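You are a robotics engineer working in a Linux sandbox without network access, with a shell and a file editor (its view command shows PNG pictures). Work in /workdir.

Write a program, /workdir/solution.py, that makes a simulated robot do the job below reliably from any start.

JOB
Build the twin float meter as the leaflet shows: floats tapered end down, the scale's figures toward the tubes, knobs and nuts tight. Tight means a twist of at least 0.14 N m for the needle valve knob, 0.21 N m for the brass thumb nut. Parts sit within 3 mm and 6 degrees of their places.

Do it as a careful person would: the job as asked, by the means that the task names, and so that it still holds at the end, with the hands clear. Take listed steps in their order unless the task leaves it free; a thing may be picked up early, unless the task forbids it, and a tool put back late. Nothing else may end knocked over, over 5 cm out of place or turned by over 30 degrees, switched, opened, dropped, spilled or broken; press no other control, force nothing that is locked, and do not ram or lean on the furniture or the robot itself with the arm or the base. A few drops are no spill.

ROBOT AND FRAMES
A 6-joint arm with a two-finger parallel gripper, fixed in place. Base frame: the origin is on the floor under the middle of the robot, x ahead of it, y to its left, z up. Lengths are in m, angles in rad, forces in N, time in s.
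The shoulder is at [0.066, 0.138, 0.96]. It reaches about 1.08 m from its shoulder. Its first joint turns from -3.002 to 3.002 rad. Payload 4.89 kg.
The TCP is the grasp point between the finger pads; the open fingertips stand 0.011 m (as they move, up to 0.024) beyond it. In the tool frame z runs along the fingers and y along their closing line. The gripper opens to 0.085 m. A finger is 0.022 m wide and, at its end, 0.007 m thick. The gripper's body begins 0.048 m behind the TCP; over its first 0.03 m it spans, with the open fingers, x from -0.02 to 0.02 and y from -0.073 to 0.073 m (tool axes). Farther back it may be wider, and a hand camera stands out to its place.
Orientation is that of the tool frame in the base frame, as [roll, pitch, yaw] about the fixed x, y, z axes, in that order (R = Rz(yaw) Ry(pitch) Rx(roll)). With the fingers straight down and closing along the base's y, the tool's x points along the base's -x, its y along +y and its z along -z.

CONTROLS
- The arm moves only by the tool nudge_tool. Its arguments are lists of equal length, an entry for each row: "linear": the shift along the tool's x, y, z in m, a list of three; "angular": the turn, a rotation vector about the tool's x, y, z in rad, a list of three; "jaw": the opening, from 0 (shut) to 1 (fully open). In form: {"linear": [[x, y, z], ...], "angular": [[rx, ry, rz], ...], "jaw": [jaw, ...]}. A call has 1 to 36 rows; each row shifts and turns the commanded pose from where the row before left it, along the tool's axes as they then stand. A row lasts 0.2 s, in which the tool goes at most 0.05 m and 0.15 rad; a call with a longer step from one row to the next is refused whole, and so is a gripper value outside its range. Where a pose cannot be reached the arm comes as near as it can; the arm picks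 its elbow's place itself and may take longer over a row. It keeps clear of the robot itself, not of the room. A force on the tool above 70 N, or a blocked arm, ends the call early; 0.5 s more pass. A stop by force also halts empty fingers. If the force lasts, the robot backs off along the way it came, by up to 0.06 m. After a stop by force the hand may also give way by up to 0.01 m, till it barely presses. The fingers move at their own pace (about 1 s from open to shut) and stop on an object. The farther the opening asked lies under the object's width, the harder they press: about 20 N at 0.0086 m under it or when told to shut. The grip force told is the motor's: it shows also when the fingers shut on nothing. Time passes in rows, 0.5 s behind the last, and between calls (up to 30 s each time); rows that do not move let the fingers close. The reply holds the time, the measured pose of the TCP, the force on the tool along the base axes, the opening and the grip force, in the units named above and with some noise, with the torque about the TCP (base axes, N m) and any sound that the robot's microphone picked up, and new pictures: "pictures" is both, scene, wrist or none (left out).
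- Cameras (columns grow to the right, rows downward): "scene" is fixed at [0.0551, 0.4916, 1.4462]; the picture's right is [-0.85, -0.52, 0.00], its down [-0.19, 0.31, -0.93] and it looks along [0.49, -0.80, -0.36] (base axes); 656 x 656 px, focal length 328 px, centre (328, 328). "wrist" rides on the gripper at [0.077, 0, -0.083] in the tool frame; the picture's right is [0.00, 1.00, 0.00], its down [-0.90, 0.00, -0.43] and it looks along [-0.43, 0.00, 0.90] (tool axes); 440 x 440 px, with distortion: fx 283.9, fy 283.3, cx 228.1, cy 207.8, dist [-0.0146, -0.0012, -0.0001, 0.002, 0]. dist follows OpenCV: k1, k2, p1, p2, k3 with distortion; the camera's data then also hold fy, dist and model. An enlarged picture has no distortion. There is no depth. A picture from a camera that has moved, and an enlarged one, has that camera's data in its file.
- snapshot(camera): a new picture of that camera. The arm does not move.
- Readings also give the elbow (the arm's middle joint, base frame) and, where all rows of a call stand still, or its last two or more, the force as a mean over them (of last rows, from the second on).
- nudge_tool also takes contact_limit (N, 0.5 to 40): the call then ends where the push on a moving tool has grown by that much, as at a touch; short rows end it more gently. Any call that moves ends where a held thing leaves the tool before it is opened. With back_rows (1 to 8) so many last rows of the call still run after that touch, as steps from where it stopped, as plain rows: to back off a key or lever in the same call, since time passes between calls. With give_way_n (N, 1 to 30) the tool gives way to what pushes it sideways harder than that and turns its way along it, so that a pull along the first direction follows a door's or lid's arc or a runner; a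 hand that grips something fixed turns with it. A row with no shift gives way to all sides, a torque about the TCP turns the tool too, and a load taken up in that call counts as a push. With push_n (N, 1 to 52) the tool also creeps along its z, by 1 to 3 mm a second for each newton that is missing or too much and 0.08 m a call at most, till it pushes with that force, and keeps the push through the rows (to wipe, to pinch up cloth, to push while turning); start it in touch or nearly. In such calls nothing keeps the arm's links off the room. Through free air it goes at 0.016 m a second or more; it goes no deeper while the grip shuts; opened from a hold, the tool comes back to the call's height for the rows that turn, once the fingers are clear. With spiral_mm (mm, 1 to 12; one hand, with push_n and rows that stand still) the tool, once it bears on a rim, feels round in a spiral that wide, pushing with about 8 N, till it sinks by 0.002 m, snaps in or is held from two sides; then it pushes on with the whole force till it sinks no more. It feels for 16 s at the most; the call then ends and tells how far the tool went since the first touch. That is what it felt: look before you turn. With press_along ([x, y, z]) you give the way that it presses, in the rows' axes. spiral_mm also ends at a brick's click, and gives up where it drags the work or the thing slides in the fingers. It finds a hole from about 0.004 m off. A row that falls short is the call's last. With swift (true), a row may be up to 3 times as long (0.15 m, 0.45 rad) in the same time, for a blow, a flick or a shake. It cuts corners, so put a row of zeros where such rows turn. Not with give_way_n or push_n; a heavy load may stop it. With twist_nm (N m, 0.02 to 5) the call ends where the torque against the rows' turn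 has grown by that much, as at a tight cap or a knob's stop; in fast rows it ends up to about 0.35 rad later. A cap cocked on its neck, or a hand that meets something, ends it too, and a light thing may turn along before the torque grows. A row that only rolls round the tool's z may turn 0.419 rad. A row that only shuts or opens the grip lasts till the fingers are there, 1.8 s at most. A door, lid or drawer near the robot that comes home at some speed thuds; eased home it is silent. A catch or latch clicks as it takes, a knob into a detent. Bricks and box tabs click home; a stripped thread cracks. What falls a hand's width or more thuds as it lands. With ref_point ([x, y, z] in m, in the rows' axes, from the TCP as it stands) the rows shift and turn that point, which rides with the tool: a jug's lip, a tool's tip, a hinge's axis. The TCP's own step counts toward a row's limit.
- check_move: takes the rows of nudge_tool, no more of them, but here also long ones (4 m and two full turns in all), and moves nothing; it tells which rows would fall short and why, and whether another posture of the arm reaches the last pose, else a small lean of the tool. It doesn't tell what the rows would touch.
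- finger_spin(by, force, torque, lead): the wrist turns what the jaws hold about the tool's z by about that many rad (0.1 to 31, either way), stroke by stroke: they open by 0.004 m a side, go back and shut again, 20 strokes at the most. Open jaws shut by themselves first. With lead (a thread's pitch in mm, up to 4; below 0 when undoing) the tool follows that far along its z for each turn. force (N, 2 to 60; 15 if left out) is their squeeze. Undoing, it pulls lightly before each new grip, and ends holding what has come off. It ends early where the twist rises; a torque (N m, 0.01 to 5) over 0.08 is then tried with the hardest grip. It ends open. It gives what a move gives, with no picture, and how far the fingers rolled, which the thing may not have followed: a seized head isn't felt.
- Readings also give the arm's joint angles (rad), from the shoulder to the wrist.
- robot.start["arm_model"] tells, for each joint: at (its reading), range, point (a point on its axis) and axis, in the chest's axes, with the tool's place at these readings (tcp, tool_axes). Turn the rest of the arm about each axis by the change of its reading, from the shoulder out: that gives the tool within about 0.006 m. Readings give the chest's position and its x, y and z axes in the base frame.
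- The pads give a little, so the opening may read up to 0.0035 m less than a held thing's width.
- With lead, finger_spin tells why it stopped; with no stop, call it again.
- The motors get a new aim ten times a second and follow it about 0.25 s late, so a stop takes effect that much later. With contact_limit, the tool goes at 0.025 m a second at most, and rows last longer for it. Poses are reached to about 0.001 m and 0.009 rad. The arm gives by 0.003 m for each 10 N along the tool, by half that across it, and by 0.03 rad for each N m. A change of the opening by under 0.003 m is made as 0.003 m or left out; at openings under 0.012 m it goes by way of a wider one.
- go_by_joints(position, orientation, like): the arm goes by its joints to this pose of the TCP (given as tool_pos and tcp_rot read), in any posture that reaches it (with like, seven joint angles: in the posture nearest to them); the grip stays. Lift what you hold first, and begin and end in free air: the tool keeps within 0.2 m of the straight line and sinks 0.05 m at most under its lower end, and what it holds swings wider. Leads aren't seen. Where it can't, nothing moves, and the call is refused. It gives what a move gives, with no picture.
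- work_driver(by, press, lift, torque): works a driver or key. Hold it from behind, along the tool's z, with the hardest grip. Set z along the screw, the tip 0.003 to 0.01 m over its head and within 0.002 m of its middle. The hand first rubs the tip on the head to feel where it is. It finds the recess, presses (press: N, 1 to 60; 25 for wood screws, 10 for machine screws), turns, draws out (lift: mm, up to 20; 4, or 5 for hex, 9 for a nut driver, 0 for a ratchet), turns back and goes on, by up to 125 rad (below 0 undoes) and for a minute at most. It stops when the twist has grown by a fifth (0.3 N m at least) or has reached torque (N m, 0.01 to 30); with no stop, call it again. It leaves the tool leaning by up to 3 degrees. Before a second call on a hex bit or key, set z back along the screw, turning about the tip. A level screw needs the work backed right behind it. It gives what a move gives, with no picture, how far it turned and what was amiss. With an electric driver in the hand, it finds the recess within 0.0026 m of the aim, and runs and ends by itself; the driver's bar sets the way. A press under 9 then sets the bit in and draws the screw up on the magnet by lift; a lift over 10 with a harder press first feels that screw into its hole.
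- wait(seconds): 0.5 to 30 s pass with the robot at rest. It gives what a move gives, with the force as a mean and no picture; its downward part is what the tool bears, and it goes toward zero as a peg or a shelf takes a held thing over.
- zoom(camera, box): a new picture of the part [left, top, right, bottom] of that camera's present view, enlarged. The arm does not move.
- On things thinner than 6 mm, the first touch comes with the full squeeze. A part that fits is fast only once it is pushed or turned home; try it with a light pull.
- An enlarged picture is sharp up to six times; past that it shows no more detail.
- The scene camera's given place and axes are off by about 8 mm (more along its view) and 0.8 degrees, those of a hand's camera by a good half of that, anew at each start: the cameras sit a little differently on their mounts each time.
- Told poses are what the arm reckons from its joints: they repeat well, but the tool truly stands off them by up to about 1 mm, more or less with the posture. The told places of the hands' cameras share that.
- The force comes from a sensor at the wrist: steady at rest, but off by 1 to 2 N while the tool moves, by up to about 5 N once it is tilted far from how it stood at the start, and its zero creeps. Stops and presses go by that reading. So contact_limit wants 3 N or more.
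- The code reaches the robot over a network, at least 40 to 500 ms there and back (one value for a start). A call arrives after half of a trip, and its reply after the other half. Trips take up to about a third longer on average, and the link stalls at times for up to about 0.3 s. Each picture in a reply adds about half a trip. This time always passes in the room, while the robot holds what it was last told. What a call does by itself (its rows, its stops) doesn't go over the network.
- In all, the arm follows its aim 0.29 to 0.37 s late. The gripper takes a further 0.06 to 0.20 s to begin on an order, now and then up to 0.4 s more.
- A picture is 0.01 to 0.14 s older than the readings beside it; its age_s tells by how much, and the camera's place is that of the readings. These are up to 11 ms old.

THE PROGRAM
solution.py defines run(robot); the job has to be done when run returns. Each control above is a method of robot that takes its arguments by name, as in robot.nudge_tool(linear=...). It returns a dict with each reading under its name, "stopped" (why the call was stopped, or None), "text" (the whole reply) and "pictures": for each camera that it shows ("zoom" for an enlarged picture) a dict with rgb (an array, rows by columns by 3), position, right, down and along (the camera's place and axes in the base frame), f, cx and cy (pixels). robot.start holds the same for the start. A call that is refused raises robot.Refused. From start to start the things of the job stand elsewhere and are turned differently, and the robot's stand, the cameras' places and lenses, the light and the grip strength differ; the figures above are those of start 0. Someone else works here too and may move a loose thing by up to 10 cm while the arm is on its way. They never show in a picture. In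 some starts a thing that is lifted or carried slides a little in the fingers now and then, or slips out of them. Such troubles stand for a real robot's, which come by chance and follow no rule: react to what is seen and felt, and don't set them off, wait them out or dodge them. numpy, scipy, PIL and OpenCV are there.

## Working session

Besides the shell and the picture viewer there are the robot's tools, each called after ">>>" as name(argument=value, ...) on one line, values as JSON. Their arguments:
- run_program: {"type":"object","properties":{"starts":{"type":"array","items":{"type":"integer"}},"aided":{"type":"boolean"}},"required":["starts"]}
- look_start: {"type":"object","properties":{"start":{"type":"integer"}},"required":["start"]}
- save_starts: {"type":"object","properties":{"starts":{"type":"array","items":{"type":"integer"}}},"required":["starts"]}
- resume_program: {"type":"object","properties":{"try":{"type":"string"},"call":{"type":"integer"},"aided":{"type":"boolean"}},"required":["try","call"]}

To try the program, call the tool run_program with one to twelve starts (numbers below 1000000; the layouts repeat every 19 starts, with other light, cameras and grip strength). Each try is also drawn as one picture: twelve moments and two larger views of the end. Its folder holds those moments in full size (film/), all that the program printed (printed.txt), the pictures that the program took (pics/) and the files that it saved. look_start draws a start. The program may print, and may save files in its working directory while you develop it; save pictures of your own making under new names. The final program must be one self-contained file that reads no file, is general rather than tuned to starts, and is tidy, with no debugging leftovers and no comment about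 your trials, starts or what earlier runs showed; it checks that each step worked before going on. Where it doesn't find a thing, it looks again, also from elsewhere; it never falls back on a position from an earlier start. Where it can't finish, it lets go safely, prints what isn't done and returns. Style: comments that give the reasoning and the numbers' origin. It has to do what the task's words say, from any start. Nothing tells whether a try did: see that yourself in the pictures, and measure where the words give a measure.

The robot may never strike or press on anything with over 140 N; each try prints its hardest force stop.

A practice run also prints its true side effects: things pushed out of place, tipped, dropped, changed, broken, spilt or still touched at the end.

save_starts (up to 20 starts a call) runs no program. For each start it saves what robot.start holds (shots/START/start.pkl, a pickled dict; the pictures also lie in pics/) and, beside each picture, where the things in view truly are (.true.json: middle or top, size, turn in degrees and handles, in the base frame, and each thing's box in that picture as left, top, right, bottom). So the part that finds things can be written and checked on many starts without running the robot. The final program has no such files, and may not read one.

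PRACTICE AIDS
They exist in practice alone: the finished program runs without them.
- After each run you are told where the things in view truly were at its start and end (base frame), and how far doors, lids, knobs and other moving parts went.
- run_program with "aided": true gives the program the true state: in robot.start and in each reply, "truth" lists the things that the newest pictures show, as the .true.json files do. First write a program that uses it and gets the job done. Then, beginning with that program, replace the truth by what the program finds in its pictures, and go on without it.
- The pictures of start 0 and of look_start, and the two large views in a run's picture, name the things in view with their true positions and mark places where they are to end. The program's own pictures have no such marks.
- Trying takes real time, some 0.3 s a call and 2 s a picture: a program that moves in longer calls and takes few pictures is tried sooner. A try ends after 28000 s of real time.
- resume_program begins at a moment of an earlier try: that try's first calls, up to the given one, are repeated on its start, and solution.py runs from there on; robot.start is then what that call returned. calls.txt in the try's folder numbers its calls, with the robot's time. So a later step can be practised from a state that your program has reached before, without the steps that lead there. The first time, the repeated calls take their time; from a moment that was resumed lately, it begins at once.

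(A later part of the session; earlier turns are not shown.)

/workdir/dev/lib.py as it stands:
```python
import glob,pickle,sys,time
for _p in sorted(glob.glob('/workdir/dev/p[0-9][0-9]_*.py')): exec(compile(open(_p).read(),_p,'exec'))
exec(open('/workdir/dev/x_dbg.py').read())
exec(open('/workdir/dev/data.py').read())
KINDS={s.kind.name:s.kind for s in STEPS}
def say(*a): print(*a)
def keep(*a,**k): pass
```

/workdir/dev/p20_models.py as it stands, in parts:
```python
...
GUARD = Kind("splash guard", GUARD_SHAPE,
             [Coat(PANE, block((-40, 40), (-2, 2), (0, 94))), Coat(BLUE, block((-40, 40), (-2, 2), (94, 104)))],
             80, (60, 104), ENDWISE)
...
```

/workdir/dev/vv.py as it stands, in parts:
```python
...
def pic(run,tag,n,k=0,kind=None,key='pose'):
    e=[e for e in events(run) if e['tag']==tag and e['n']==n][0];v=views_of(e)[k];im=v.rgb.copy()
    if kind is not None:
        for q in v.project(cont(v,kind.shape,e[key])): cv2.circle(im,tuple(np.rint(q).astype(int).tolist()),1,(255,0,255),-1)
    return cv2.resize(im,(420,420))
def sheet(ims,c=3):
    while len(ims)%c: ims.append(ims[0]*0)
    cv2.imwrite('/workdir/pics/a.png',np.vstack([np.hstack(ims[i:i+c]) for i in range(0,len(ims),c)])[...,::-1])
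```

```bash
cd /workdir; cat dev/x_drop.py dev/x_set.py dev/x_layout.py; cat dev/x_dbg.py; cat dev/build.py
```

```text
# stress: lets go of parts on the way, in the layouts of DROPS
import os
DROP=dict(on=False,rng=None,due=None)
_pass=World.pass_through
def pass_through(self,corners,**o):
    if self.held is not None and DROP['due'] is not None:
        poses=[q for a,b in zip(corners,corners[1:]) for q in self.arm.linkage.way(a,b,0.04,0.14)]
        if DROP['due']<len(poses):
            arm=self.arm;k=DROP['due'];DROP['due']=None
            arm.follow(poses[:k+1],rest=0);P=arm.pose@self.in_hand
            say('DROP',self.held.name,'from',np.round(self.base.pose.local(P.p)/MM).tolist())
            arm.set_gap(min(arm.gap+6*MM,FULL_GAP));arm.set_gap(0)
            raise Trouble('dropped on purpose')
        DROP['due']-=len(poses)
    _pass(self,corners,**o)
World.pass_through=pass_through
NEEDS={2:[4,6,8,12,13,14],3:[5,7,9,12,13,14],4:[6,8,12,13,14],5:[7,9,12,13,14],8:[12,13,14],9:[12,13,14],12:[13,14]}
_jobrun=Job.run
def jobrun(self):
    n=layout(self.world.robot);say('layout',n,os.getcwd())
    if n not in DROPS: return _jobrun(self)
    rng=np.random.default_rng(int(self.world.robot.start['pictures']['wrist']['rgb'].sum())+SEED)
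    Screwing.__enter__=lambda s:s;Screwing.__exit__=lambda s,*a:None;Screwing.screw_in=Screwing.tighten=lambda s:None
    for s in STEPS:
        if s.kind in THREADS: s.end=s.release
    CAP[0]=DROPCAP;self.finder.find_fixtures();report(self);skip=set()
    for i,step in enumerate(STEPS):
        if i in skip: continue
        say('=====',step.kind.name);big=step.kind.plate or step.kind is HEAD
        DROP['due']=int(rng.integers(0,22 if step.kind.plate else 16)) if rng.random()<(0.9 if big else PDROP) else None
        try: self.fit_part(step);self.done+=1
        except Trouble as e:
            say('FAILED',step.kind.name,e);skip|=set(NEEDS.get(i,[]));DROP['due']=None
            for p in [p for p in self.world.parts if p.kind is step.kind and p.pose is None][:1]: self.world.parts.remove(p)
Job.run=jobrun
_find=Finder.find
def find(self,part,last_seen=None):
    _find(self,part,last_seen)
    c=[t for t in SPY[0].T.values() if part.name in t['name']];B=self.world.base.pose
    say('FOUND',None if part.pose is None else (np.round(B.local(part.middle)/MM).tolist(),round(np.degrees(angle(part.pose.axis,EZ)))),'true',[(np.round(B.local(t['centre'])/MM).tolist(),t['tilt']) for t in c])
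Finder.find=find
DROPS={6,12,4};SEED=0;PDROP=0.4;DROPCAP=2400
SIG={0: [0.06, 0.49, 1.45, -0.04], 1: [0.22, 0.64, 1.45, -0.82], 2: [0.06, -0.5, 1.28, -0.85], 3: [0.23, -0.5, 1.44, -0.24], 4: [0.4, -0.5, 1.28, -0.79], 5: [0.4, 0.64, 1.29, -0.84], 6: [0.22, -0.65, 1.44, -1.0], 7: [0.4, 0.64, 1.45, -1.44], 8: [0.4, -0.65, 1.44, -1.09], 9: [0.22, -0.5, 1.44, -0.21], 10: [0.4, 0.49, 1.45, -0.81], 11: [0.22, -0.64, 1.28, -1.65], 12: [0.06, -0.65, 1.28, -0.69], 13: [0.4, 0.64, 1.28, -1.36], 14: [0.4, -0.65, 1.44, -0.46], 15: [0.4, -0.65, 1.28, -1.3], 16: [0.4, 0.64, 1.29, -1.06], 17: [0.23, 0.64, 1.29, -0.11], 18: [0.06, -0.65, 1.28, -0.93]}
def layout(robot):
    s=robot.start;v=np.r_[s['pictures']['scene']['position'],s['joint angles'][0]]
    return min(SIG,key=lambda n:np.abs(v-SIG[n]).sum())
import pickle, traceback, time
SPY=[None];CAP=[2700]
def say(*a):
    with open('log.txt','a') as f: print(f'{SPY[0].clock:6.0f} {SPY[0].n:4d}' if SPY[0] else '',*a,file=f)
def mm(v): return np.round(np.asarray(v)/MM,1).tolist()
def heard(arm): return [l for l in arm.reply['text'].split('\n') if 'heard' in l]
def show(f,bench): return f"{f.kind.name} q{f.quality:.2f} c{f.cover:.2f} s{f.spill:.2f} e{f.support:.2f} n{f.points} at {np.round(bench.local(f.middle)/MM).tolist()} tilt {np.degrees(angle(f.pose.axis,EZ)):.0f}"
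def _pk(x): return ('pose',x.p,x.R) if isinstance(x,Pose) else x
def keep(tag,world,views=(),**k):
    d=dict(tag=tag,n=SPY[0].n,tool=_pk(world.arm.pose),gap=world.arm.gap,held=world.held and world.held.name,in_hand=_pk(world.in_hand),
      things=[(t.name,'tube' if t.shape is TUBE_TRAY else '',_pk(t.pose),getattr(t,'on_base',None) is not None) for t in [world.base]+world.things+world.parts if t.pose is not None],
      views=[(v.number,_pk(v.told),v.f,v.centre,_pk(v.tool),v.gap) for v in views],mount=views and (_pk(views[0].mount.error),views[0].mount.gain),**{a:_pk(b) for a,b in k.items()})
    with open('events.pkl','ab') as f: pickle.dump(d,f)
class Spy:
    def __init__(s,robot):
        s.r=robot;s.start=robot.start;s.Refused=robot.Refused;s.T={};s.upd(robot.start);s.n=0;s.clock=0;SPY[0]=s
    def upd(s,r):
        for t in r.get('truth',[]) or []:
            for k in list(s.T):
                if k[0]==t['name'] and (np.linalg.norm(np.subtract(k[1],t['centre']))<0.02 or not any(w in k[0] for w in('knob','nut'))): del s.T[k]
            s.T[(t['name'],tuple(t['centre']))]=t
        s.last=r.get('truth') or []
    def __getattr__(s,n):
        def call(**k):
            if s.clock>CAP[0]: raise RuntimeError('time cap')
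            r=getattr(s.r,n)(**k);s.n+=1;s.clock=r.get('clock') or s.clock
            if 'truth' in r: s.upd(r)
            h=[l for l in r['text'].split('\n') if 'heard' in l]
            if h: say('HEARD',h)
            if r.get('stopped') and 'contact_limit' not in k and 'twist_nm' not in k: say('STOPPED',r['stopped'])
            return r
        return call
_zoom=Eyes.zoom
def zoom(self,target,span):
    v=_zoom(self,target,span);v.number=SPY[0].n;v.tool=self.arm.pose;v.gap=self.arm.gap;return v
Eyes.zoom=zoom
_sort=Finder.sort_out
def sort_out(self,views):
    keep('survey',self.world,views=views,bench=self.bench,outline=self.outline);_sort(self,views)
Finder.sort_out=sort_out
def report(job):
    T=list(SPY[0].T.values())
    for p in [job.world.base]+job.world.things+job.world.parts:
        if p.pose is None: say('MISSING',p.name);continue
        c=[t for t in T if p.name in t['name']]
        if c:
            t=min(c,key=lambda t:np.linalg.norm(t['centre']-p.middle));e=(p.middle-t['centre'])[:2 if not isinstance(p,Part) else 3]
            tl=np.degrees(angle(p.pose.axis,EZ))
            say('found',p.name,mm(e),round(tl),t['tilt'],'WRONG' if np.linalg.norm(e)>0.003 or abs(tl-t['tilt'])>9 else '')
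def nut_truth(job):
    if not SPY[0].T: return
    job.finder.eyes.zoom(job.world.base.pose((0,0,0.15)),0.3)
    say('truth',[(t['name'].split()[-1],round(mm(job.world.base.pose.local(t['centre']))[0]),t['foot_top_z'],t['tilt'],t['yaw']) for t in SPY[0].last if any(w in t['name'] for w in('nut','head','stop'))])
def finale(job):
    w=job.world;say('DONE',job.done,'cpu',round(time.process_time()))
    if w.base.pose is not None and w.held is None:
        try:
            for az in (0.5,-0.5): v=job.finder.eyes.look(w.base.pose([0,0,0.1]),0.25,job.finder.front+az,0.9,0.4);keep('final',w,views=[v])
        except Trouble as e: say(e)
        for t in SPY[0].last: say('end',t['name'],mm(w.base.pose.local(t['centre'])),t['foot_top_z'],t['tilt'])
_run=run
def run(robot):
    try: _run(robot)
    except Exception: say(traceback.format_exc());print(traceback.format_exc()[-600:])
# build.py final | build.py [extras]
import sys,glob,re
src=''.join(open(p).read() for p in sorted(glob.glob('/workdir/dev/p[0-9][0-9]_*.py')))
if sys.argv[1:]==['final']:
    src=''.join(l for l in src.splitlines(True) if not l.rstrip().endswith('#D')).replace('  #FULL','')
else: src+=''.join('\n\n'+open(e).read() for e in ['/workdir/dev/x_dbg.py']+sys.argv[1:])
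open('/workdir/solution.py','w').write(src)
compile(src,'solution.py','exec');print(len(src.splitlines()),'lines')
```

```bash
cd /workdir; grep -v "  lower" runs/019_start8/log.txt | awk '/===== .*guard/{f=1} f' | cut -c1-260 | tail -n +120 | grep -v " feel " | head -60; cat dev/vv.py
```

```text
  1895  896 slot above -2.2
  1908  903 inspect 2 ['splash guard q0.67 c0.00 s0.00 e0.68 n111 at [291.0, -8.0, 12.0] tilt 105', 'head block q0.00 c0.00 s0.00 e0.00 n1 at [199.0, -32.0, 23.0] tilt 99']
  1936  933 guesses splash guard 10 []
  1936  933 guesses splash guard 50 []
  2003 1003 guesses splash guard 10 []
  2003 1003 guesses splash guard 50 []
  2003 1003 FOUND None true [([291.0, -9.0, 22.0], 90)]
  2013 1004 DONE 11 cpu 121
  2021 1008 end wide tube bush [-21.9, 7.2, 41.0] [0.772, 0.79] 0
  2021 1008 end wide sight tube [-21.9, 8.2, 90.0] [0.78, 0.88] 0
  2021 1008 end wide float [-21.9, 7.2, 51.0] [0.78, 0.803] 0
  2021 1008 end wide float stop [-21.9, 8.2, 142.0] [0.872, 0.892] 0
  2021 1008 end narrow tube bush [22.1, 8.0, 41.0] [0.772, 0.79] 0
  2021 1008 end narrow sight tube [22.1, 8.0, 90.0] [0.78, 0.88] 0
  2021 1008 end narrow float [23.1, 9.0, 51.0] [0.78, 0.803] 0
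  2021 1008 end narrow float stop [22.1, 8.0, 142.0] [0.872, 0.892] 0
  2021 1008 end scale plate [0.2, 34.1, 76.0] [0.764, 0.868] 0
  2021 1008 end splash guard [291.0, -9.3, 22.0] [0.76, 0.764] 90
  2021 1008 end head block [308.8, -53.4, 12.0] [0.744, 0.76] 0
  2021 1008 end needle valve knob [33.8, -45.1, 56.0] [0.781, 0.811] 0
  2021 1008 end brass thumb nut [248.4, 76.9, 10.0] [0.737, 0.762] 21
  2021 1008 end needle valve knob [-34.2, -44.8, 56.0] [0.781, 0.811] 0
  2021 1008 end brass thumb nut [308.1, -198.4, 10.0] [0.737, 0.762] 21
  2021 1008 end float meter base [0.0, 0.1, 92.0] [0.74, 0.924] 0
exec(open('/workdir/dev/ev.py').read())
def pic(run,tag,n,k=0,kind=None,key='pose'):
    e=[e for e in events(run) if e['tag']==tag and e['n']==n][0];v=views_of(e)[k];im=v.rgb.copy()
    if kind is not None:
        for q in v.project(cont(v,kind.shape,e[key])): cv2.circle(im,tuple(np.rint(q).astype(int).tolist()),1,(255,0,255),-1)
    return cv2.resize(im,(420,420))
def sheet(ims,c=3):
    while len(ims)%c: ims.append(ims[0]*0)
    cv2.imwrite('/workdir/pics/a.png',np.vstack([np.hstack(ims[i:i+c]) for i in range(0,len(ims),c)])[...,::-1])
```

```bash
cd /workdir; cat dev/p20_models.py
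```

```text
# ------------------------------------------------------- the things of the job
# All sizes are in mm, measured by fitting these models to enlarged pictures. Each thing's frame
# has its origin under its middle and z up, as it stands in the finished meter.

BENCH_HEIGHT = 0.74

BLOCK_TOP, PORT_TOP, ROD_TOP = 40, 49, 184
TUBE_LINE, ROD_X, SOCKET_X, PORT_X, PORT_Y = 8, 54, 22, 34, -45
FRONT_SLOT, BACK_SLOT = -18, 34

# The base's x runs to the right and its y to the back, as seen from the knobs' side.
BASE = Shape(
    [Box((-90, 90), (-68, 68), (0, 14)), Box((-66, 66), (-60, 44), (0, BLOCK_TOP)),
     Box((-88, 88), (-18, -2), (14, 36))]
    + [Post(s * ROD_X, TUBE_LINE, 4, (BLOCK_TOP, ROD_TOP)) for s in (-1, 1)]
    + [Post(s * PORT_X, PORT_Y, 8, (BLOCK_TOP, PORT_TOP)) for s in (-1, 1)],
    [rectangle(0, -8, BLOCK_TOP + 0.2, 66, 52, (24, 20), 4),
     circle(-SOCKET_X, TUBE_LINE, BLOCK_TOP + 0.2, 17, 32), circle(SOCKET_X, TUBE_LINE, BLOCK_TOP + 0.2, 14, 28)]
    + [rectangle(0, y, BLOCK_TOP + 0.2, 40.3, 2.3, (16, 2), 1) for y in (FRONT_SLOT, BACK_SLOT)]
    + [circle(s * PORT_X, PORT_Y, PORT_TOP + 0.3, r, n) for s in (-1, 1) for r, n in ((7.9, 20), (4.3, 14))]
    + [circle(s * ROD_X, TUBE_LINE, ROD_TOP, 3, 10) for s in (-1, 1)],
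    [(s * ROD_X, TUBE_LINE, (4, BLOCK_TOP + 3), (4, 160), 10) for s in (-1, 1)])


def bush_shape(r):
    return turned_shape([(0, 0), (r - 1.2, 0), (r, 1.2), (r, 18), (r - 1.9, 18), (r - 3.1, 16.8), (r - 3.1, 8), (0, 8)],
                        [circle(0, 0, 8, 1.4, 8)])


def stop_shape(r):
    return turned_shape([(0, 0), (r - 6.3, 0), (r - 4.8, 1.5), (r - 4.8, 8), (r - 1, 8), (r, 9), (r, 19),
                         (r - 1, 20), (0, 20)])


def float_shape(r, foot):
    return turned_shape([(0, 0), (foot, 0), (r, 6), (r, 19), (r, 22.5), (r - 0.4, 23), (0, 23)])


KNOB_SHAPE = turned_shape([(0, 0), (1, 0), (3, 3.6), (3, 8.5), (5.8, 8.5), (5.8, 16.5), (12, 16.5), (13, 17.4),
                           (13, 28.7), (11.9, 30), (0, 30)])
NUT_SHAPE = turned_shape([(4.3, 0), (8, 0), (8, 5), (13.2, 5), (14, 5.8), (14, 14), (13.2, 15), (4.3, 15)])


def tube_shape(r):
    """Clear glass: it hides nothing of itself and is known by its five dark rings."""
    rings = [circle(0, 0, z, r, 36, DARK_LINE) for z in (20, 35, 50, 65, 80)]
    return Shape([Lathe([(r - 3, 0), (r, 0), (r, 100), (r - 3, 100)])], rings + [circle(0, 0, z, r, 20) for z in (0, 100)],
                 [(0, 0, (r, 0), (r, 100), 12)], clear=True)


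def plate_shape(marks):
    """A plate 80 x 104 with its face toward -y; marks are edges on that face as (x, z, x, z)."""
    half = 1.6  # it is nearly 4 mm thick, but its edges are rounded
    edges = [rectangle(0, 0, z, 40, half, (16, 2), 0.7) for z in (0, 104)]
    edges += [segment((s * 40, y, 1), (s * 40, y, 103), 12) for s in (-1, 1) for y in (-half, half)]
    edges += [segment((a, -half, b), (c, -half, d), int(2 + np.hypot(c - a, d - b) / 5)) for a, b, c, d in marks]
    return Shape([Box((-40, 40), (-half, half), (0, 104))], edges)


SCALE_SHAPE = plate_shape([(s * 17, 94, s * 38, 94) for s in (-1, 1)]
                          + [(s * 15.7, 95, s * 15.7, 102) for s in (-1, 1)])
GUARD_SHAPE = plate_shape([(-39, 94, 39, 94)])
HEAD_SHAPE = Shape([Box((-66, 66), (-17, 17), (0, 16))],
                   [rectangle(0, 0, z, 66, 17, (24, 8), 5) for z in (0, 16)]
                   + [circle(s * ROD_X, 0, 16, 4.7, 20) for s in (-1, 1)])

TRAY_FLOOR, TRAY_RIM = 4, 12


def tray_shape(holders, edges):
    rims = [Box((-125, 125), sorted((s * 126, s * 130)), (0, TRAY_RIM)) for s in (-1, 1)]
    rims += [Box(sorted((s * 121, s * 125)), (-130, 130), (0, TRAY_RIM)) for s in (-1, 1)]
    return Shape([Box((-125, 125), (-130, 130), (0, TRAY_FLOOR))] + rims + holders,
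                 [rectangle(0, 0, TRAY_RIM, 124.3 - w, 129.3 - w, (30, 30), 5) for w in (0, 3)] + edges)


TUBE_HOLDERS = ((-60.5, 84, 16.5), (39.5, 84, 13.5))
KNOB_HOLDERS = ((-88, -87), (-28, -87))
SCALE_HOLDER, GUARD_HOLDER = 103.5, 47.5
TUBE_TRAY = tray_shape([Post(x, y, r, (0, 16)) for x, y, r in TUBE_HOLDERS],
                       [circle(x, y, 16, r - w, 16) for x, y, r in TUBE_HOLDERS for w in (0, 3)])
FRAME_TRAY = tray_shape([Box((-46, 46), (y - 6, y + 6), (0, 20)) for y in (SCALE_HOLDER, GUARD_HOLDER)]
                        + [Post(x, y, 7, (0, 12)) for x, y in KNOB_HOLDERS],
                        [rectangle(0, y, 20, 46, 6, (10, 2)) for y in (SCALE_HOLDER, GUARD_HOLDER)]
                        + [circle(x, y, 12, r, 10) for x, y in KNOB_HOLDERS for r in (3.5, 7)])


# An A3 sheet that leans back by 27 degrees. It is found within 6 mm, so it is made 8 mm wider.
LEAFLET = Shape([Tent(218, 135, 260, 270)], [])


# -------------------------------------------------------------------- paints

class Paint:
    """A colour, as windows of hue (degrees), saturation and value; each may count less than fully.

    The windows hold about 98 % of a paint's pixels, once the trays are balanced to TRAY_BEIGE.
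    """
    SOFTNESS = np.array([3, 0.06, 0.06], np.float32)

    def __init__(self, *windows):
        self.windows = [(np.array(w[:3], np.float32).T, w[3] if len(w) > 3 else 1) for w in windows]

    def likeness(self, hsv):
        return np.max([weight * np.clip(np.minimum(hsv - low, high - hsv) / self.SOFTNESS + 0.5, 0, 1).min(-1)
                       for (low, high), weight in self.windows], 0)


TRAY_BEIGE = np.array([185, 174, 153])
ANY_HUE = (-70, 310)
RED = Paint(((-15, 14), (0.5, 2), (0.15, 2)))
ORANGE = Paint(((15, 32), (0.7, 2), (0.25, 2)))
YELLOW = Paint(((41, 56), (0.66, 2), (0.25, 2)))
GREEN = Paint(((105, 155), (0.35, 2), (0.04, 2)))
BLUE = Paint(((213, 235), (0.5, 2), (0.15, 2)))
BLACK = Paint((ANY_HUE, (-1, 0.55), (-1, 0.24)), (ANY_HUE, (-1, 0.55), (-1, 0.33), 0.5))
WHITE = Paint((ANY_HUE, (-1, 0.13), (0.5, 2)))
# Bare metal takes on the colours round it.
SILVER = Paint((ANY_HUE, (-1, 0.15), (0.5, 2)), (ANY_HUE, (-1, 0.4), (0.25, 2), 0.45))
# Where brass glints it is nearly white, which speaks for it only a little.
BRASS = Paint(((24, 47), (0.34, 0.72), (0.2, 2)), (ANY_HUE, (-1, 0.5), (0.92, 2), 0.6))
# Glass tints the beige trays and the blue bench toward the hues that lie between the two. Seen
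# steeply it hardly does, so their own colours speak only a little against it.
TINT = ((49, 206), (-1, 0.33), (0.28, 2))
GLASS = Paint(TINT, (ANY_HUE, (-1, 2), (-1, 2), 0.33))
# A single pane may show no tint at all, so nothing speaks against it.
PANE = Paint(TINT, (ANY_HUE, (-1, 2), (-1, 2), 0.5))


class Coat:
    """A convex piece of a thing in one paint. With `beyond`, a direction and a distance (mm), it is
    drawn only for eyes on the far side of that plane: there it covers the coats listed before.
    Each of its pixels counts `weight` times."""

    def __init__(self, paint, points, beyond=None, weight=1):
        self.paint, self.points, self.beyond, self.weight = paint, points, beyond, weight

    def shows(self, eye):
        return self.beyond is None or eye @ self.beyond[0] > self.beyond[1] * MM


def hoops(*profile, at=(0, 0)):
    """Points round an upright axis, at each (radius, height) of a profile."""
    return np.concatenate([circle(*at, z, r, 16).points for r, z in profile])


def block(xs, ys, zs):
    return box_corners(Box(xs, ys, zs))


# What the fixtures have in the paints of the parts.
BASE_COATS = ([Coat(BLACK, block((-92, 92), (-70, 70), (0, 14))), Coat(WHITE, block((-68, 68), (-62, 46), (14, 42)))]
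              + [Coat(BRASS, hoops((11, BLOCK_TOP), (11, PORT_TOP), at=(s * PORT_X, PORT_Y))) for s in (-1, 1)]
              + [Coat(BRASS, block(sorted((s * 66, s * 90)), (-21, 1), (14, 38))) for s in (-1, 1)])
LEAFLET_COATS = [Coat(None, LEAFLET.solids[0].corners)]


# --------------------------------------------------------------------- parts

ROUND = np.radians(np.arange(0, 360, 10))
ACROSS, ENDWISE = np.radians([0, 180]), np.radians([90, 270])


class Kind:
    """A sort of part. The pads may bear on it across `width`, between the heights of `band` (mm),
    with the tool's x at one of the azimuths round the part's axis. The last coat without a
    `beyond` is the one by which it is looked for. `mirrored` parts may go in either end up."""

    def __init__(self, name, shape, coats, width, band, azimuths=ROUND, mirrored=False):
        self.name, self.shape, self.coats, self.mirrored = name, shape, coats, mirrored
        self.azimuths, self.turned, self.plate = azimuths, azimuths is ROUND, azimuths is ENDWISE
        self.width, self.band = width * MM, np.array(band) * MM
        self.paint = [coat.paint for coat in coats if coat.beyond is None][-1]
        self.hull = np.concatenate([coat.points for coat in coats])


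def bush_kind(name, r):
    return Kind(name, bush_shape(r), [Coat(GREEN, hoops((r - 1.2, 0), (r, 1.2), (r, 18)))], 2 * r, (1.2, 18))


def tube_kind(name, r):
    return Kind(name, tube_shape(r), [Coat(GLASS, hoops((r, 0), (r, 100)))], 2 * r, (60, 100), mirrored=True)


def float_kind(name, r, foot, paint):
    cap = hoops((r, 19), (r, 23))
    coats = [Coat(SILVER, cap), Coat(paint, hoops((foot, 0), (r, 6), (r, 19))), Coat(SILVER, cap, (EZ, 19))]
    return Kind(name, float_shape(r, foot), coats, 2 * r, (6, 22.5))


def stop_kind(name, r):
    coats = [Coat(ORANGE, hoops((r - 6.3, 0), (r - 4.8, 1.5), (r - 4.8, 8))), Coat(ORANGE, hoops((r, 8.5), (r, 19.5)))]
    return Kind(name, stop_shape(r), coats, 2 * r, (9, 19))


STEM = hoops((5.8, 8.5), (5.8, 16.5))
KNOB = Kind("needle valve knob", KNOB_SHAPE,
            [Coat(SILVER, hoops((1, 0), (3, 3.6), (3, 8.5))), Coat(BRASS, STEM), Coat(YELLOW, hoops((13, 17), (13, 29.5))),
             Coat(BRASS, STEM, (-EZ, -16.5))], 26, (17.4, 28.7))
WIDE_BUSH, NARROW_BUSH = bush_kind("wide tube bush", 16.5), bush_kind("narrow tube bush", 13.5)
WIDE_TUBE, NARROW_TUBE = tube_kind("wide sight tube", 13), tube_kind("narrow sight tube", 10)
WIDE_FLOAT, NARROW_FLOAT = float_kind("wide float", 9, 6, RED), float_kind("narrow float", 6.25, 4, BLACK)
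WIDE_STOP, NARROW_STOP = stop_kind("wide float stop", 14.5), stop_kind("narrow float stop", 11.5)
# The plates are held by their edges: at their slots a finger on a face would meet the stops.
# In warm light the upright scale is as beige as the tray, so its two small marks count more than all its white.
SCALE = Kind("scale plate", SCALE_SHAPE,
             [Coat(WHITE, block((-40, 40), (-2, 2), (0, 104))),
              Coat(RED, block((-38, -16), (-2, -2), (95, 103)), (-EY, 2), 35),
              Coat(BLACK, block((16, 38), (-2, -2), (95, 103)), (-EY, 2), 35)], 80, (60, 104), ENDWISE)
GUARD = Kind("splash guard", GUARD_SHAPE,
             [Coat(PANE, block((-40, 40), (-2, 2), (0, 94))), Coat(BLUE, block((-40, 40), (-2, 2), (94, 104)))],
             80, (60, 104), ENDWISE)
HEAD = Kind("head block", HEAD_SHAPE, [Coat(BLUE, block((-66, 66), (-17, 17), (0, 16)))], 34, (0, 16), ACROSS, True)
NUT = Kind("brass thumb nut", NUT_SHAPE,
           [Coat(BRASS, hoops((8, 0), (8, 5))), Coat(BRASS, hoops((14, 5.4), (14, 14.6))),
            Coat(BLACK, hoops((4.3, 15)), (EZ, 15)), Coat(BLACK, hoops((4.3, 0)), (-EZ, 0))], 28, (5.8, 14))
```

```bash
cd /workdir; cat > /tmp/a.py <<'E'
exec(open('/workdir/dev/vv.py').read())
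run='019_start8'
ims=[pic(run,'hover',513,0,GUARD),pic(run,'inhand',519,0,GUARD),pic(run,'inhand',519,0,GUARD,'fit'),pic(run,'inhand',493,0,GUARD,'fit'),pic(run,'inhand',519),pic(run,'inspect',903,1)]
sheet(ims)
E
OMP_NUM_THREADS=1 python3 /tmp/a.py; cat dev/ev.py | head -40
```

```text
# rebuilds worlds and views from a run's events.pkl
exec(open('/workdir/dev/lib.py').read())
class R_: pass
def up(x): return Pose(x[1],x[2]) if isinstance(x,tuple) and len(x)==3 and isinstance(x[0],str) and x[0]=='pose' else x
def events(run):
    out=[]
    with open(f'/workdir/runs/{run}/events.pkl','rb') as f:
        while True:
            try: e=pickle.load(f)
            except EOFError: break
            e={k:up(v) for k,v in e.items()};e['run']=run;out.append(e)
    return out
import json
@functools.lru_cache(None)
def picindex(run):
    fs=sorted(glob.glob(f'/workdir/runs/{run}/pics/*_zoom.json'));js=[json.load(open(f)) for f in fs]
    js=[j.get('camera',j) if isinstance(j.get('camera'),dict) else j for j in js]
    return fs,np.array([[*np.multiply(j['position'],1e4),j['f'],j['cx'],j['cy']] for j in js])
def picfile(run,p,f,c):
    fs,A=picindex(run);d=np.abs(A-[*(p*1e4),f,c[0]+.5,c[1]+.5]).sum(1);assert d.min()<3,d.min()
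    return fs[d.argmin()][:-4]+'png'
def views_of(e):
    m=Mount();m.error=up(e['mount'][0]);m.gain=e['mount'][1];V=[]
    for n,told,f,c,tool,gap in e['views']:
        told=up(told);rgb=cv2.imread(picfile(e['run'],told.p,f,c))[...,::-1].copy()
        v=View(dict(rgb=rgb,f=f,cx=c[0]+.5,cy=c[1]+.5,right=told.R[:,0],down=told.R[:,1],along=told.R[:,2],position=told.p),m)
        v.tool=up(tool);v.number=n;v.note_hand(placed(gripper_balls(round(gap/MM)),v.tool));V.append(v)
    return V
def world_of(e):
    r=R_();r.start=pickle.load(open('/workdir/shots/0/start.pkl','rb'));w=World(r)
    w.arm.pose=w.arm.aim=e['tool'];w.arm.gap=e['gap'];w.in_hand=e['in_hand']
    for name,tube,pose,mounted in e['things']:
        pose=up(pose)
        if name=='meter base': w.base.pose=pose
        elif name=='leaflet': w.things.append(Thing(name,LEAFLET,pose,LEAFLET_COATS))
        elif name=='tray':
            t=Thing(name,TUBE_TRAY if tube else FRAME_TRAY,pose);w.things.append(t)
            w.holders+=[Seat([kind], at_mm(x, y, TRAY_FLOOR), t, 12) for kind, (x, y, _) in zip((WIDE_TUBE, NARROW_TUBE), TUBE_HOLDERS)] if tube else [Seat([SCALE, GUARD], at_mm(0, y, TRAY_FLOOR), t, 16) for y in (SCALE_HOLDER, GUARD_HOLDER)]
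        elif name in KINDS:
            p=Part(KINDS[name],pose);w.parts.append(p)
```

View /workdir/pics/a.png

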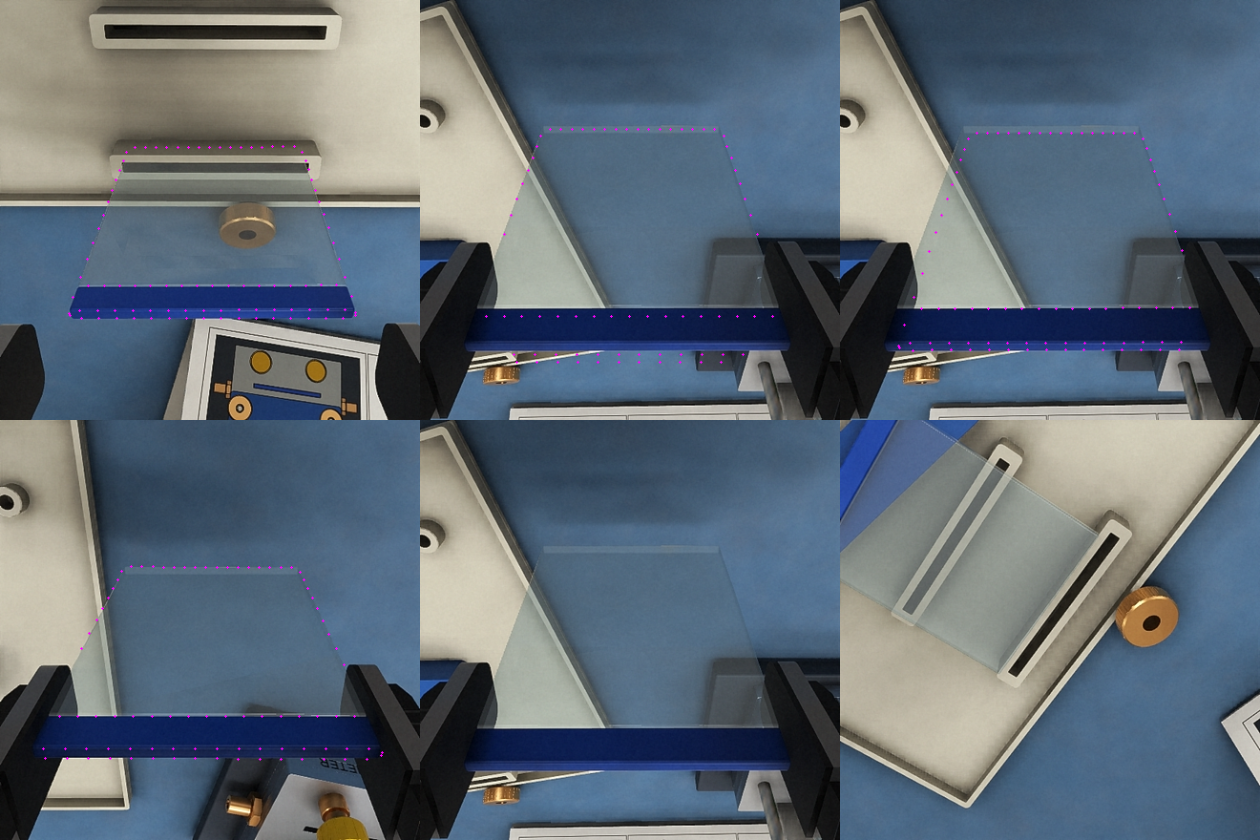

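```bash
cd /workdir; grep -v "  lower" runs/019_start12/log.txt | awk '/===== .*guard/{f=1} f' | cut -c1-230 | grep -v " feel " | head -70
```

```text
   861  523 ===== splash guard
   861  523 plan seat 0.44 grip [0.0, 3.9, 89.3] 10 slant 10
   865  525 hover splash guard q1.47 c0.90 s0.00 e0.57 n74 at [241.0, 17.0, 56.0] tilt 0 [-0.0, -0.4, -0.0]
   871  528 shut 79.9 41.3 [-1.1  0.1  0.4]
   881  532 inhand 0.64 70 0.64 True [-0.3, -0.1, 0.0] [-0.  -0.1 -0. ] gap 79.9
   883  533 DROP splash guard from [-79.0, -160.0, 175.0]
   884  534 HEARD ['heard: thud']
   886  535 TROUBLE dropped on purpose []
   896  541 inspect 2 ['splash guard q1.51 c0.92 s0.00 e0.59 n117 at [-79.0, -215.0, 4.0] tilt 87', 'head block q0.95 c0.41 s0.00 e0.54 n61 at [-80.0, -263.0, 65.0] tilt 96']
   896  541 FOUND ([-79.0, -215.0, 4.0], 87) true [([-79.0, -215.0, 2.0], 90)]
   896  541 plan 1 6.37 grip [-0.0, -11.3, 94.1] 70 slant 17
   903  543 hover splash guard q1.30 c0.90 s0.01 e0.41 n77 at [-78.0, -219.0, 4.0] tilt 87 [-3.2, 1.6, -0.0]
   909  546 shut 79.6 42.1 [-1.   0.7  0.3]
   921  550 inhand 0.42 64 0.65 False [1.0, 0.5, 2.1] [ 0.1  0.5 -0.7] gap 79.6
   925  553 inhand 0.68 68 0.68 True [-0.4, 0.1, -0.3] [ 0.  -0.3 -0.1] gap 79.6
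   932  557 touch above the rim 10.3
   937  561 inhand 0.57 66 0.57 True [-0.7, -0.4, -0.7] [-0.  -0.7 -0. ] gap 79.6
   944  565 touch above the rim 9.8
   949  569 inhand 0.61 68 0.61 True [0.7, 0.0, 0.5] [-0.   0.5  0. ] gap 79.6
   955  573 touch above the rim 10.4
   961  577 inhand 0.66 68 0.66 True [-0.0, 0.1, 0.1] [ 0.   0.1 -0. ] gap 79.6
   967  581 touch above the rim 10.3
   972  585 inhand 0.66 66 0.66 True [-0.2, 0.1, -0.1] [-0.  -0.1  0. ] gap 79.6
   978  589 touch above the rim 10.0
   980  590 TROUBLE it doesn't go into its place []
   985  594 inhand 0.51 69 0.73 False [1.0, 0.5, 1.5] [0.1 1.1 0.2] gap 79.6
   992  598 touch above the rim 10.6
   997  602 inhand 0.58 67 0.7 False [0.7, 0.4, 2.7] [-0.3  1.3 -0.2] gap 79.6
  1002  605 inhand 0.64 71 0.64 True [1.0, 0.1, 0.9] [ 0.   1.  -0.1] gap 79.6
  1012  610 slot end False [44.3, -0.0, 9.7] [-0.1  0.3 -2.3]
  1014  611 righted False [-0.1  1.6 -2. ] [-0.16 -0.11 -0.24] [4.5, -1.0, 9.7]
  1017  613 slot above 4.8
  1036  621 inspect 2 ['splash guard q1.15 c0.83 s0.02 e0.35 n195 at [219.0, 54.0, 12.0] tilt 88', 'head block q0.01 c0.00 s0.00 e0.02 n20 at [236.0, -93.0, 12.0] tilt 0']
  1044  623 inspect 3 ['splash guard q1.13 c0.78 s0.01 e0.40 n300 at [219.0, 54.0, 12.0] tilt 86', 'head block q0.19 c0.22 s0.13 e0.10 n205 at [219.0, 159.0, 16.0] tilt 1']
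  1074  653 guesses splash guard 10 [(np.float64(1.08), [0.22, 0.046, 0.019]), (np.float64(1.04), [0.219, 0.047, 0.016]), (np.float64(1.01), [0.217, 0.054, 0.013]), (np.float64(0.97), [0.219, 0.053, 0.015]), (np.float64(0.91), [0.
  1083  657 inspect 2 ['splash guard q1.37 c0.84 s0.00 e0.55 n201 at [220.0, 51.0, 17.0] tilt 87', 'head block q0.33 c0.00 s0.00 e0.33 n106 at [218.0, 142.0, 59.0] tilt 115']
  1091  659 inspect 3 ['splash guard q1.24 c0.79 s0.00 e0.48 n306 at [220.0, 53.0, 12.0] tilt 83', 'head block q0.18 c0.00 s0.00 e0.30 n59 at [212.0, 156.0, 67.0] tilt 86']
  1091  659 guesses splash guard 50 [(np.float64(1.04), [0.219, 0.047, 0.016]), (np.float64(1.01), [0.217, 0.054, 0.013]), (np.float64(0.96), [0.218, 0.046, 0.018]), (np.float64(0.92), [0.217, 0.044, 0.02]), (np.float64(0.91), [0.
  1091  659 FOUND ([219.0, 53.0, 12.0], 83) true [([219.0, 50.0, 22.0], 90)]
  1091  659 plan seat 5.73 grip [0.0, 9.1, 98.7] 80 slant 3
  1105  661 hover splash guard q1.27 c0.84 s0.02 e0.46 n71 at [217.0, 52.0, 12.0] tilt 83 [1.2, 2.7, 0.0]
  1111  664 shut 79.9 41.2 [-0.5  0.2  0.4]
  1122  668 inhand 0.26 70 0.7 False [6.1, -3.0, -19.8] [ 0.4  8.3 -0.7] gap 79.9
  1122  668 TROUBLE there is no room to put it down []
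  1146  677 inspect 2 ['splash guard q1.33 c0.78 s0.01 e0.57 n95 at [-78.0, -63.0, 51.0] tilt 163', 'head block q0.75 c0.00 s0.00 e0.75 n78 at [-77.0, -260.0, 18.0] tilt 98']
  1153  679 inspect 3 ['splash guard q1.19 c0.81 s0.00 e0.39 n263 at [-80.0, -123.0, 4.0] tilt 92', 'head block q0.30 c0.00 s0.00 e0.31 n131 at [-170.0, -60.0, 12.0] tilt 0']
  1153  679 FOUND ([-80.0, -123.0, 4.0], 92) true [([-80.0, -122.0, 2.0], 90)]
  1153  679 plan 4 4.94 grip [0.0, 12.0, 83.0] 90 slant 2
  1172  681 hover splash guard q1.39 c0.79 s0.00 e0.60 n77 at [-79.0, -123.0, 4.0] tilt 92 [-0.1, -0.4, -0.0]
  1179  684 SHORT [2.4, 0.2, 13.1] [-0.   -0.02  0.  ] clock: 1179.1
tool_pos: [0.7326, -0.2856, 0.7678]
tcp_rot: [3.128, -0.017, 2.363]
wrist_force: [1.0, 4.6, 25.5]
mean force: [-0.5, 2.07, 19.29]
ft_torque: [-0.12, -0.29, 0.0]
finger_gap: 0.0
grip_force: 32.8
joint angles: [-0.592, 0.82, 0.0, 1.407, 2.213, 1.553, 0.187]
elbow: [0.322, -0.168, 1.25]
j
  1179  684 shut 0.0 32.8 [ 1.   4.6 25.5]
  1182  685 TROUBLE the fingers shut to 0 mm []
  1184  686 SHORT [-2.1, -0.5, -12.7] [0.   0.02 0.  ] clock: 1184.3
tool_pos: [0.7305, -0.2861, 0.7951]
tcp_rot: [3.14, -0.031, 2.363]
wrist_force: [-0.2, 0.1, -0.2]
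mean force: [-0.25, 0.19, -0.09]
ft_torque: [-0.01, -0.03, -0.03]
finger_gap: 0.0853
grip_force: 0.0
```

```bash
cd /workdir; for s in 4 6; do echo == $s; grep -E "=====|DROP|FOUND|FAILED|TROUBLE|plan |HEARD|STOPPED" runs/019_start$s/log.txt | cut -c1-170 | awk '{k=$0; sub(/^ *[0-9]+ +[0-9]+ /,"",k); if(k!=p && k!=q) print; q=p; p=k}' | head -90; done
```

```text
== 4
   203  102 ===== needle valve knob
   203  102 plan seat 0.03 grip [0.0, 0.0, 44.6] 0 slant 0
   239  122 plan seat 0.18 grip [0.0, 0.0, 44.6] 0 slant 0
   273  140 ===== wide tube bush
   273  140 plan seat 2.42 grip [0.5, 0.0, 35.3] 10 slant 10
   310  159 ===== narrow tube bush
   310  159 plan seat 2.72 grip [0.6, 0.0, 35.8] 10 slant 10
   330  169 DROP narrow tube bush from [-229.0, -9.0, 219.0]
   332  170 HEARD ['heard: thud']
   333  171 TROUBLE dropped on purpose []
   344  177 FOUND ([-232.0, -10.0, 13.0], 0) true [([-233.0, -10.0, 13.0], 0)]
   344  177 plan seat 2.74 grip [0.6, 0.0, 35.8] 10 slant 10
   384  196 ===== wide sight tube
   384  196 plan seat 0.21 grip [0.0, 0.0, 97.0] 0 slant 0
   421  213 ===== narrow sight tube
   421  213 plan seat 0.22 grip [0.0, 0.0, 97.3] 0 slant 0
   463  232 ===== wide float
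   463  232 plan seat 0.38 grip [0.0, 0.0, 37.6] 0 slant 0
   497  248 HEARD ['heard: thud']
   500  250 ===== narrow float
   500  250 plan seat 0.79 grip [4.3, 0.0, 38.9] 10 slant 11
   520  260 DROP narrow float from [-144.0, 43.0, 219.0]
   521  261 HEARD ['heard: thud']
   523  262 TROUBLE dropped on purpose []
   534  268 FOUND ([-143.0, 43.0, 16.0], 1) true [([-144.0, 43.0, 15.0], 0), ([-103.0, 42.0, 11.0], 90)]
   534  268 plan seat 0.57 grip [0.0, 0.0, 39.2] 0 slant 1
   567  285 ===== wide float stop
   567  285 plan seat 0.89 grip [4.0, 0.0, 35.3] 0 slant 0
   603  304 ===== narrow float stop
   603  304 plan 1 2.25 grip [-18.7, 0.0, 7.0] 90 slant 10
   632  314 DROP narrow float stop from [-98.0, -27.0, 146.0]
   633  315 HEARD ['heard: thud']
   635  316 TROUBLE dropped on purpose []
   790  441 FOUND ([-91.0, -27.0, 25.0], 88) true [([-92.0, -26.0, 25.0], 88)]
   790  441 TROUBLE there is no room to take it []
  1202  492 FAILED narrow float stop there is no room to take it
  1202  492 ===== scale plate
  1202  492 plan seat 0.56 grip [-0.0, -4.6, 93.2] 10 slant 10
  1220  499 DROP scale plate from [-61.0, -159.0, 124.0]
  1221  500 HEARD ['heard: thud']
  1224  501 TROUBLE dropped on purpose []
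  1235  507 FOUND ([-48.0, -117.0, 9.0], 98) true [([-49.0, -117.0, 9.0], 82)]
  1235  507 plan 2 4.57 grip [-0.0, -12.0, 83.0] 90 slant 8
  1278  525 FOUND ([-60.0, -159.0, 2.0], 90) true [([-60.0, -158.0, 2.0], 90)]
  1278  525 TROUBLE there is no room to take it []
  1404  571 FAILED scale plate there is no room to take it
  1404  571 ===== splash guard
  1404  571 plan seat 0.56 grip [0.0, 4.6, 93.2] 10 slant 10
  1416  578 DROP splash guard from [270.0, -40.0, 44.0]
  1420  580 TROUBLE dropped on purpose []
  1432  586 FOUND ([270.0, -40.0, 56.0], 0) true [([269.0, -39.0, 56.0], 0)]
  1432  586 plan seat 0.56 grip [0.0, 4.6, 93.2] 10 slant 10
== 6
   297  136 ===== needle valve knob
   297  136 plan seat 0.18 grip [0.0, 0.0, 44.6] 0 slant 0
   316  145 DROP needle valve knob from [135.0, -145.0, 65.0]
   320  147 TROUBLE dropped on purpose []
   331  153 FOUND ([137.0, -142.0, 14.0], 26) true [([169.0, -165.0, 15.0], 0), ([169.0, -165.0, 54.0], 0), ([137.0, -145.0, 80.0], 0), ([138.0, -142.0, 14.0], 26), ([280
   331  153 plan seat 0.77 grip [7.9, 0.0, 44.7] 20 slant 7
   352  162 STOPPED stopped in row 7: the held thing left the tool; the commanded pose is now the measured one
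   352  162 TROUBLE the arm was stopped on its way: stopped in row 7: the held thing left the tool; the commanded pose is now the measured one []
   496  234 FOUND ([224.0, -119.0, 18.0], 90) true [([169.0, -165.0, 15.0], 0), ([169.0, -165.0, 54.0], 0), ([137.0, -145.0, 80.0], 0), ([139.0, -141.0, 14.0], 26), ([139
   496  234 plan seat 3.69 grip [16.5, 0.0, 36.9] 50 slant 40
   535  254 ===== needle valve knob
   535  254 plan seat 0.04 grip [0.0, 0.0, 44.6] 0 slant 0
   550  262 DROP needle valve knob from [173.0, -83.0, 94.0]
   551  263 HEARD ['heard: thud']
   553  264 TROUBLE dropped on purpose []
   563  270 FOUND ([173.0, -82.0, 19.0], 0) true [([169.0, -165.0, 15.0], 0), ([169.0, -165.0, 54.0], 0), ([137.0, -145.0, 80.0], 0), ([139.0, -142.0, 14.0], 26), ([139.0
   563  270 plan seat 0.05 grip [0.0, 0.0, 44.6] 0 slant 0
   593  289 ===== wide tube bush
   593  289 plan seat 3.01 grip [0.5, 0.0, 35.3] 10 slant 10
   629  307 ===== narrow tube bush
   629  307 plan seat 2.76 grip [0.6, 0.0, 35.8] 10 slant 10
   666  326 ===== wide sight tube
   775  431 FOUND None true [([-180.0, 72.0, 54.0], 0)]
   775  431 FAILED wide sight tube it wasn't found
   775  431 ===== narrow sight tube
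   775  431 plan seat 0.21 grip [0.0, 0.0, 97.3] 0 slant 0
   822  449 ===== narrow float
   822  449 plan seat 0.39 grip [0.0, 0.0, 37.7] 0 slant 0
   843  459 DROP narrow float from [-272.0, -157.0, 190.0]
   844  460 HEARD ['heard: thud']
   846  461 TROUBLE dropped on purpose []
   898  503 FOUND ([-256.0, -72.0, 10.0], 90) true [([-255.0, -72.0, 10.0], 89), ([-341.0, 19.0, 14.0], 0)]
   898  503 plan 1 2.75 grip [22.0, 0.0, 14.2] 90 slant 5
   943  524 FOUND ([-40.0, -157.0, 6.0], 91) true [([-39.0, -158.0, 6.0], 89), ([-341.0, 19.0, 14.0], 0)]
   943  524 plan 0 5.58 grip [17.1, 0.0, 29.8] 30 slant 61
   990  547 FOUND ([-39.0, -164.0, 11.0], 0) true [([-38.0, -164.0, 11.0], 0), ([-341.0, 19.0, 14.0], 0)]
   990  547 plan seat 0.38 grip [0.0, 0.0, 37.7] 0 slant 0
  1017  562 HEARD ['heard: thud']
  1019  564 ===== narrow float stop
  1019  564 plan seat 0.57 grip [0.0, 0.0, 35.7] 0 slant 0
  1037  574 STOPPED stopped in row 4: the held thing left the tool; the commanded pose is now the measured one
  1037  574 TROUBLE the arm was stopped on its way: stopped in row 4: the held thing left the tool; the commanded pose is now the measured one []
  1048  580 FOUND ([-343.0, 20.0, 14.0], 0) true [([-342.0, 19.0, 14.0], 0)]
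  1048  580 plan seat 0.59 grip [0.0, 0.0, 35.7] 0 slant 0
  1081  598 ===== scale plate
  1081  598 plan seat 1.06 grip [-0.0, -4.0, 97.5] 0 slant 0
  1100  607 DROP scale plate from [159.0, 15.0, 124.0]
  1101  608 HEARD ['heard: thud']
  1103  609 TROUBLE dropped on purpose []
  1216  717 FOUND None true [([183.0, 24.0, 56.0], 7)]
  1216  717 FAILED scale plate it wasn't found
  1216  717 ===== splash guard
  1216  717 plan seat 0.41 grip [0.0, 3.9, 89.3] 10 slant 10
  1231  719 TROUBLE it isn't where it was seen []
  1248  726 FOUND ([249.0, 39.0, 56.0], 0) true [([251.0, 36.0, 56.0], 3)]
  1248  726 plan seat 0.41 grip [0.0, 3.9, 89.3] 10 slant 10
  1264  731 TROUBLE the fingers met something on the way down []
  1282  738 FOUND ([249.0, 39.0, 56.0], 1) true [([251.0, 37.0, 56.0], 4)]
  1282  738 plan seat 2.12 grip [0.0, 0.0, 90.0] 10 slant 9
  1299  743 TROUBLE the fingers met something on the way down []
  1317  750 FOUND ([249.0, 40.0, 56.0], 0) true [([251.0, 37.0, 56.0], 4)]
  1317  750 plan seat 2.31 grip [0.0, 0.0, 90.0] 40 slant 40
  1668  970 TROUBLE the arm was stopped on its way: stopped in row 4: the held thing left the tool; the commanded pose is now the measured one []
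  1775 1076 FOUND None true [([-39.0, -230.0, 2.0], 90)]
  1775 1076 FAILED splash guard it wasn't found
```

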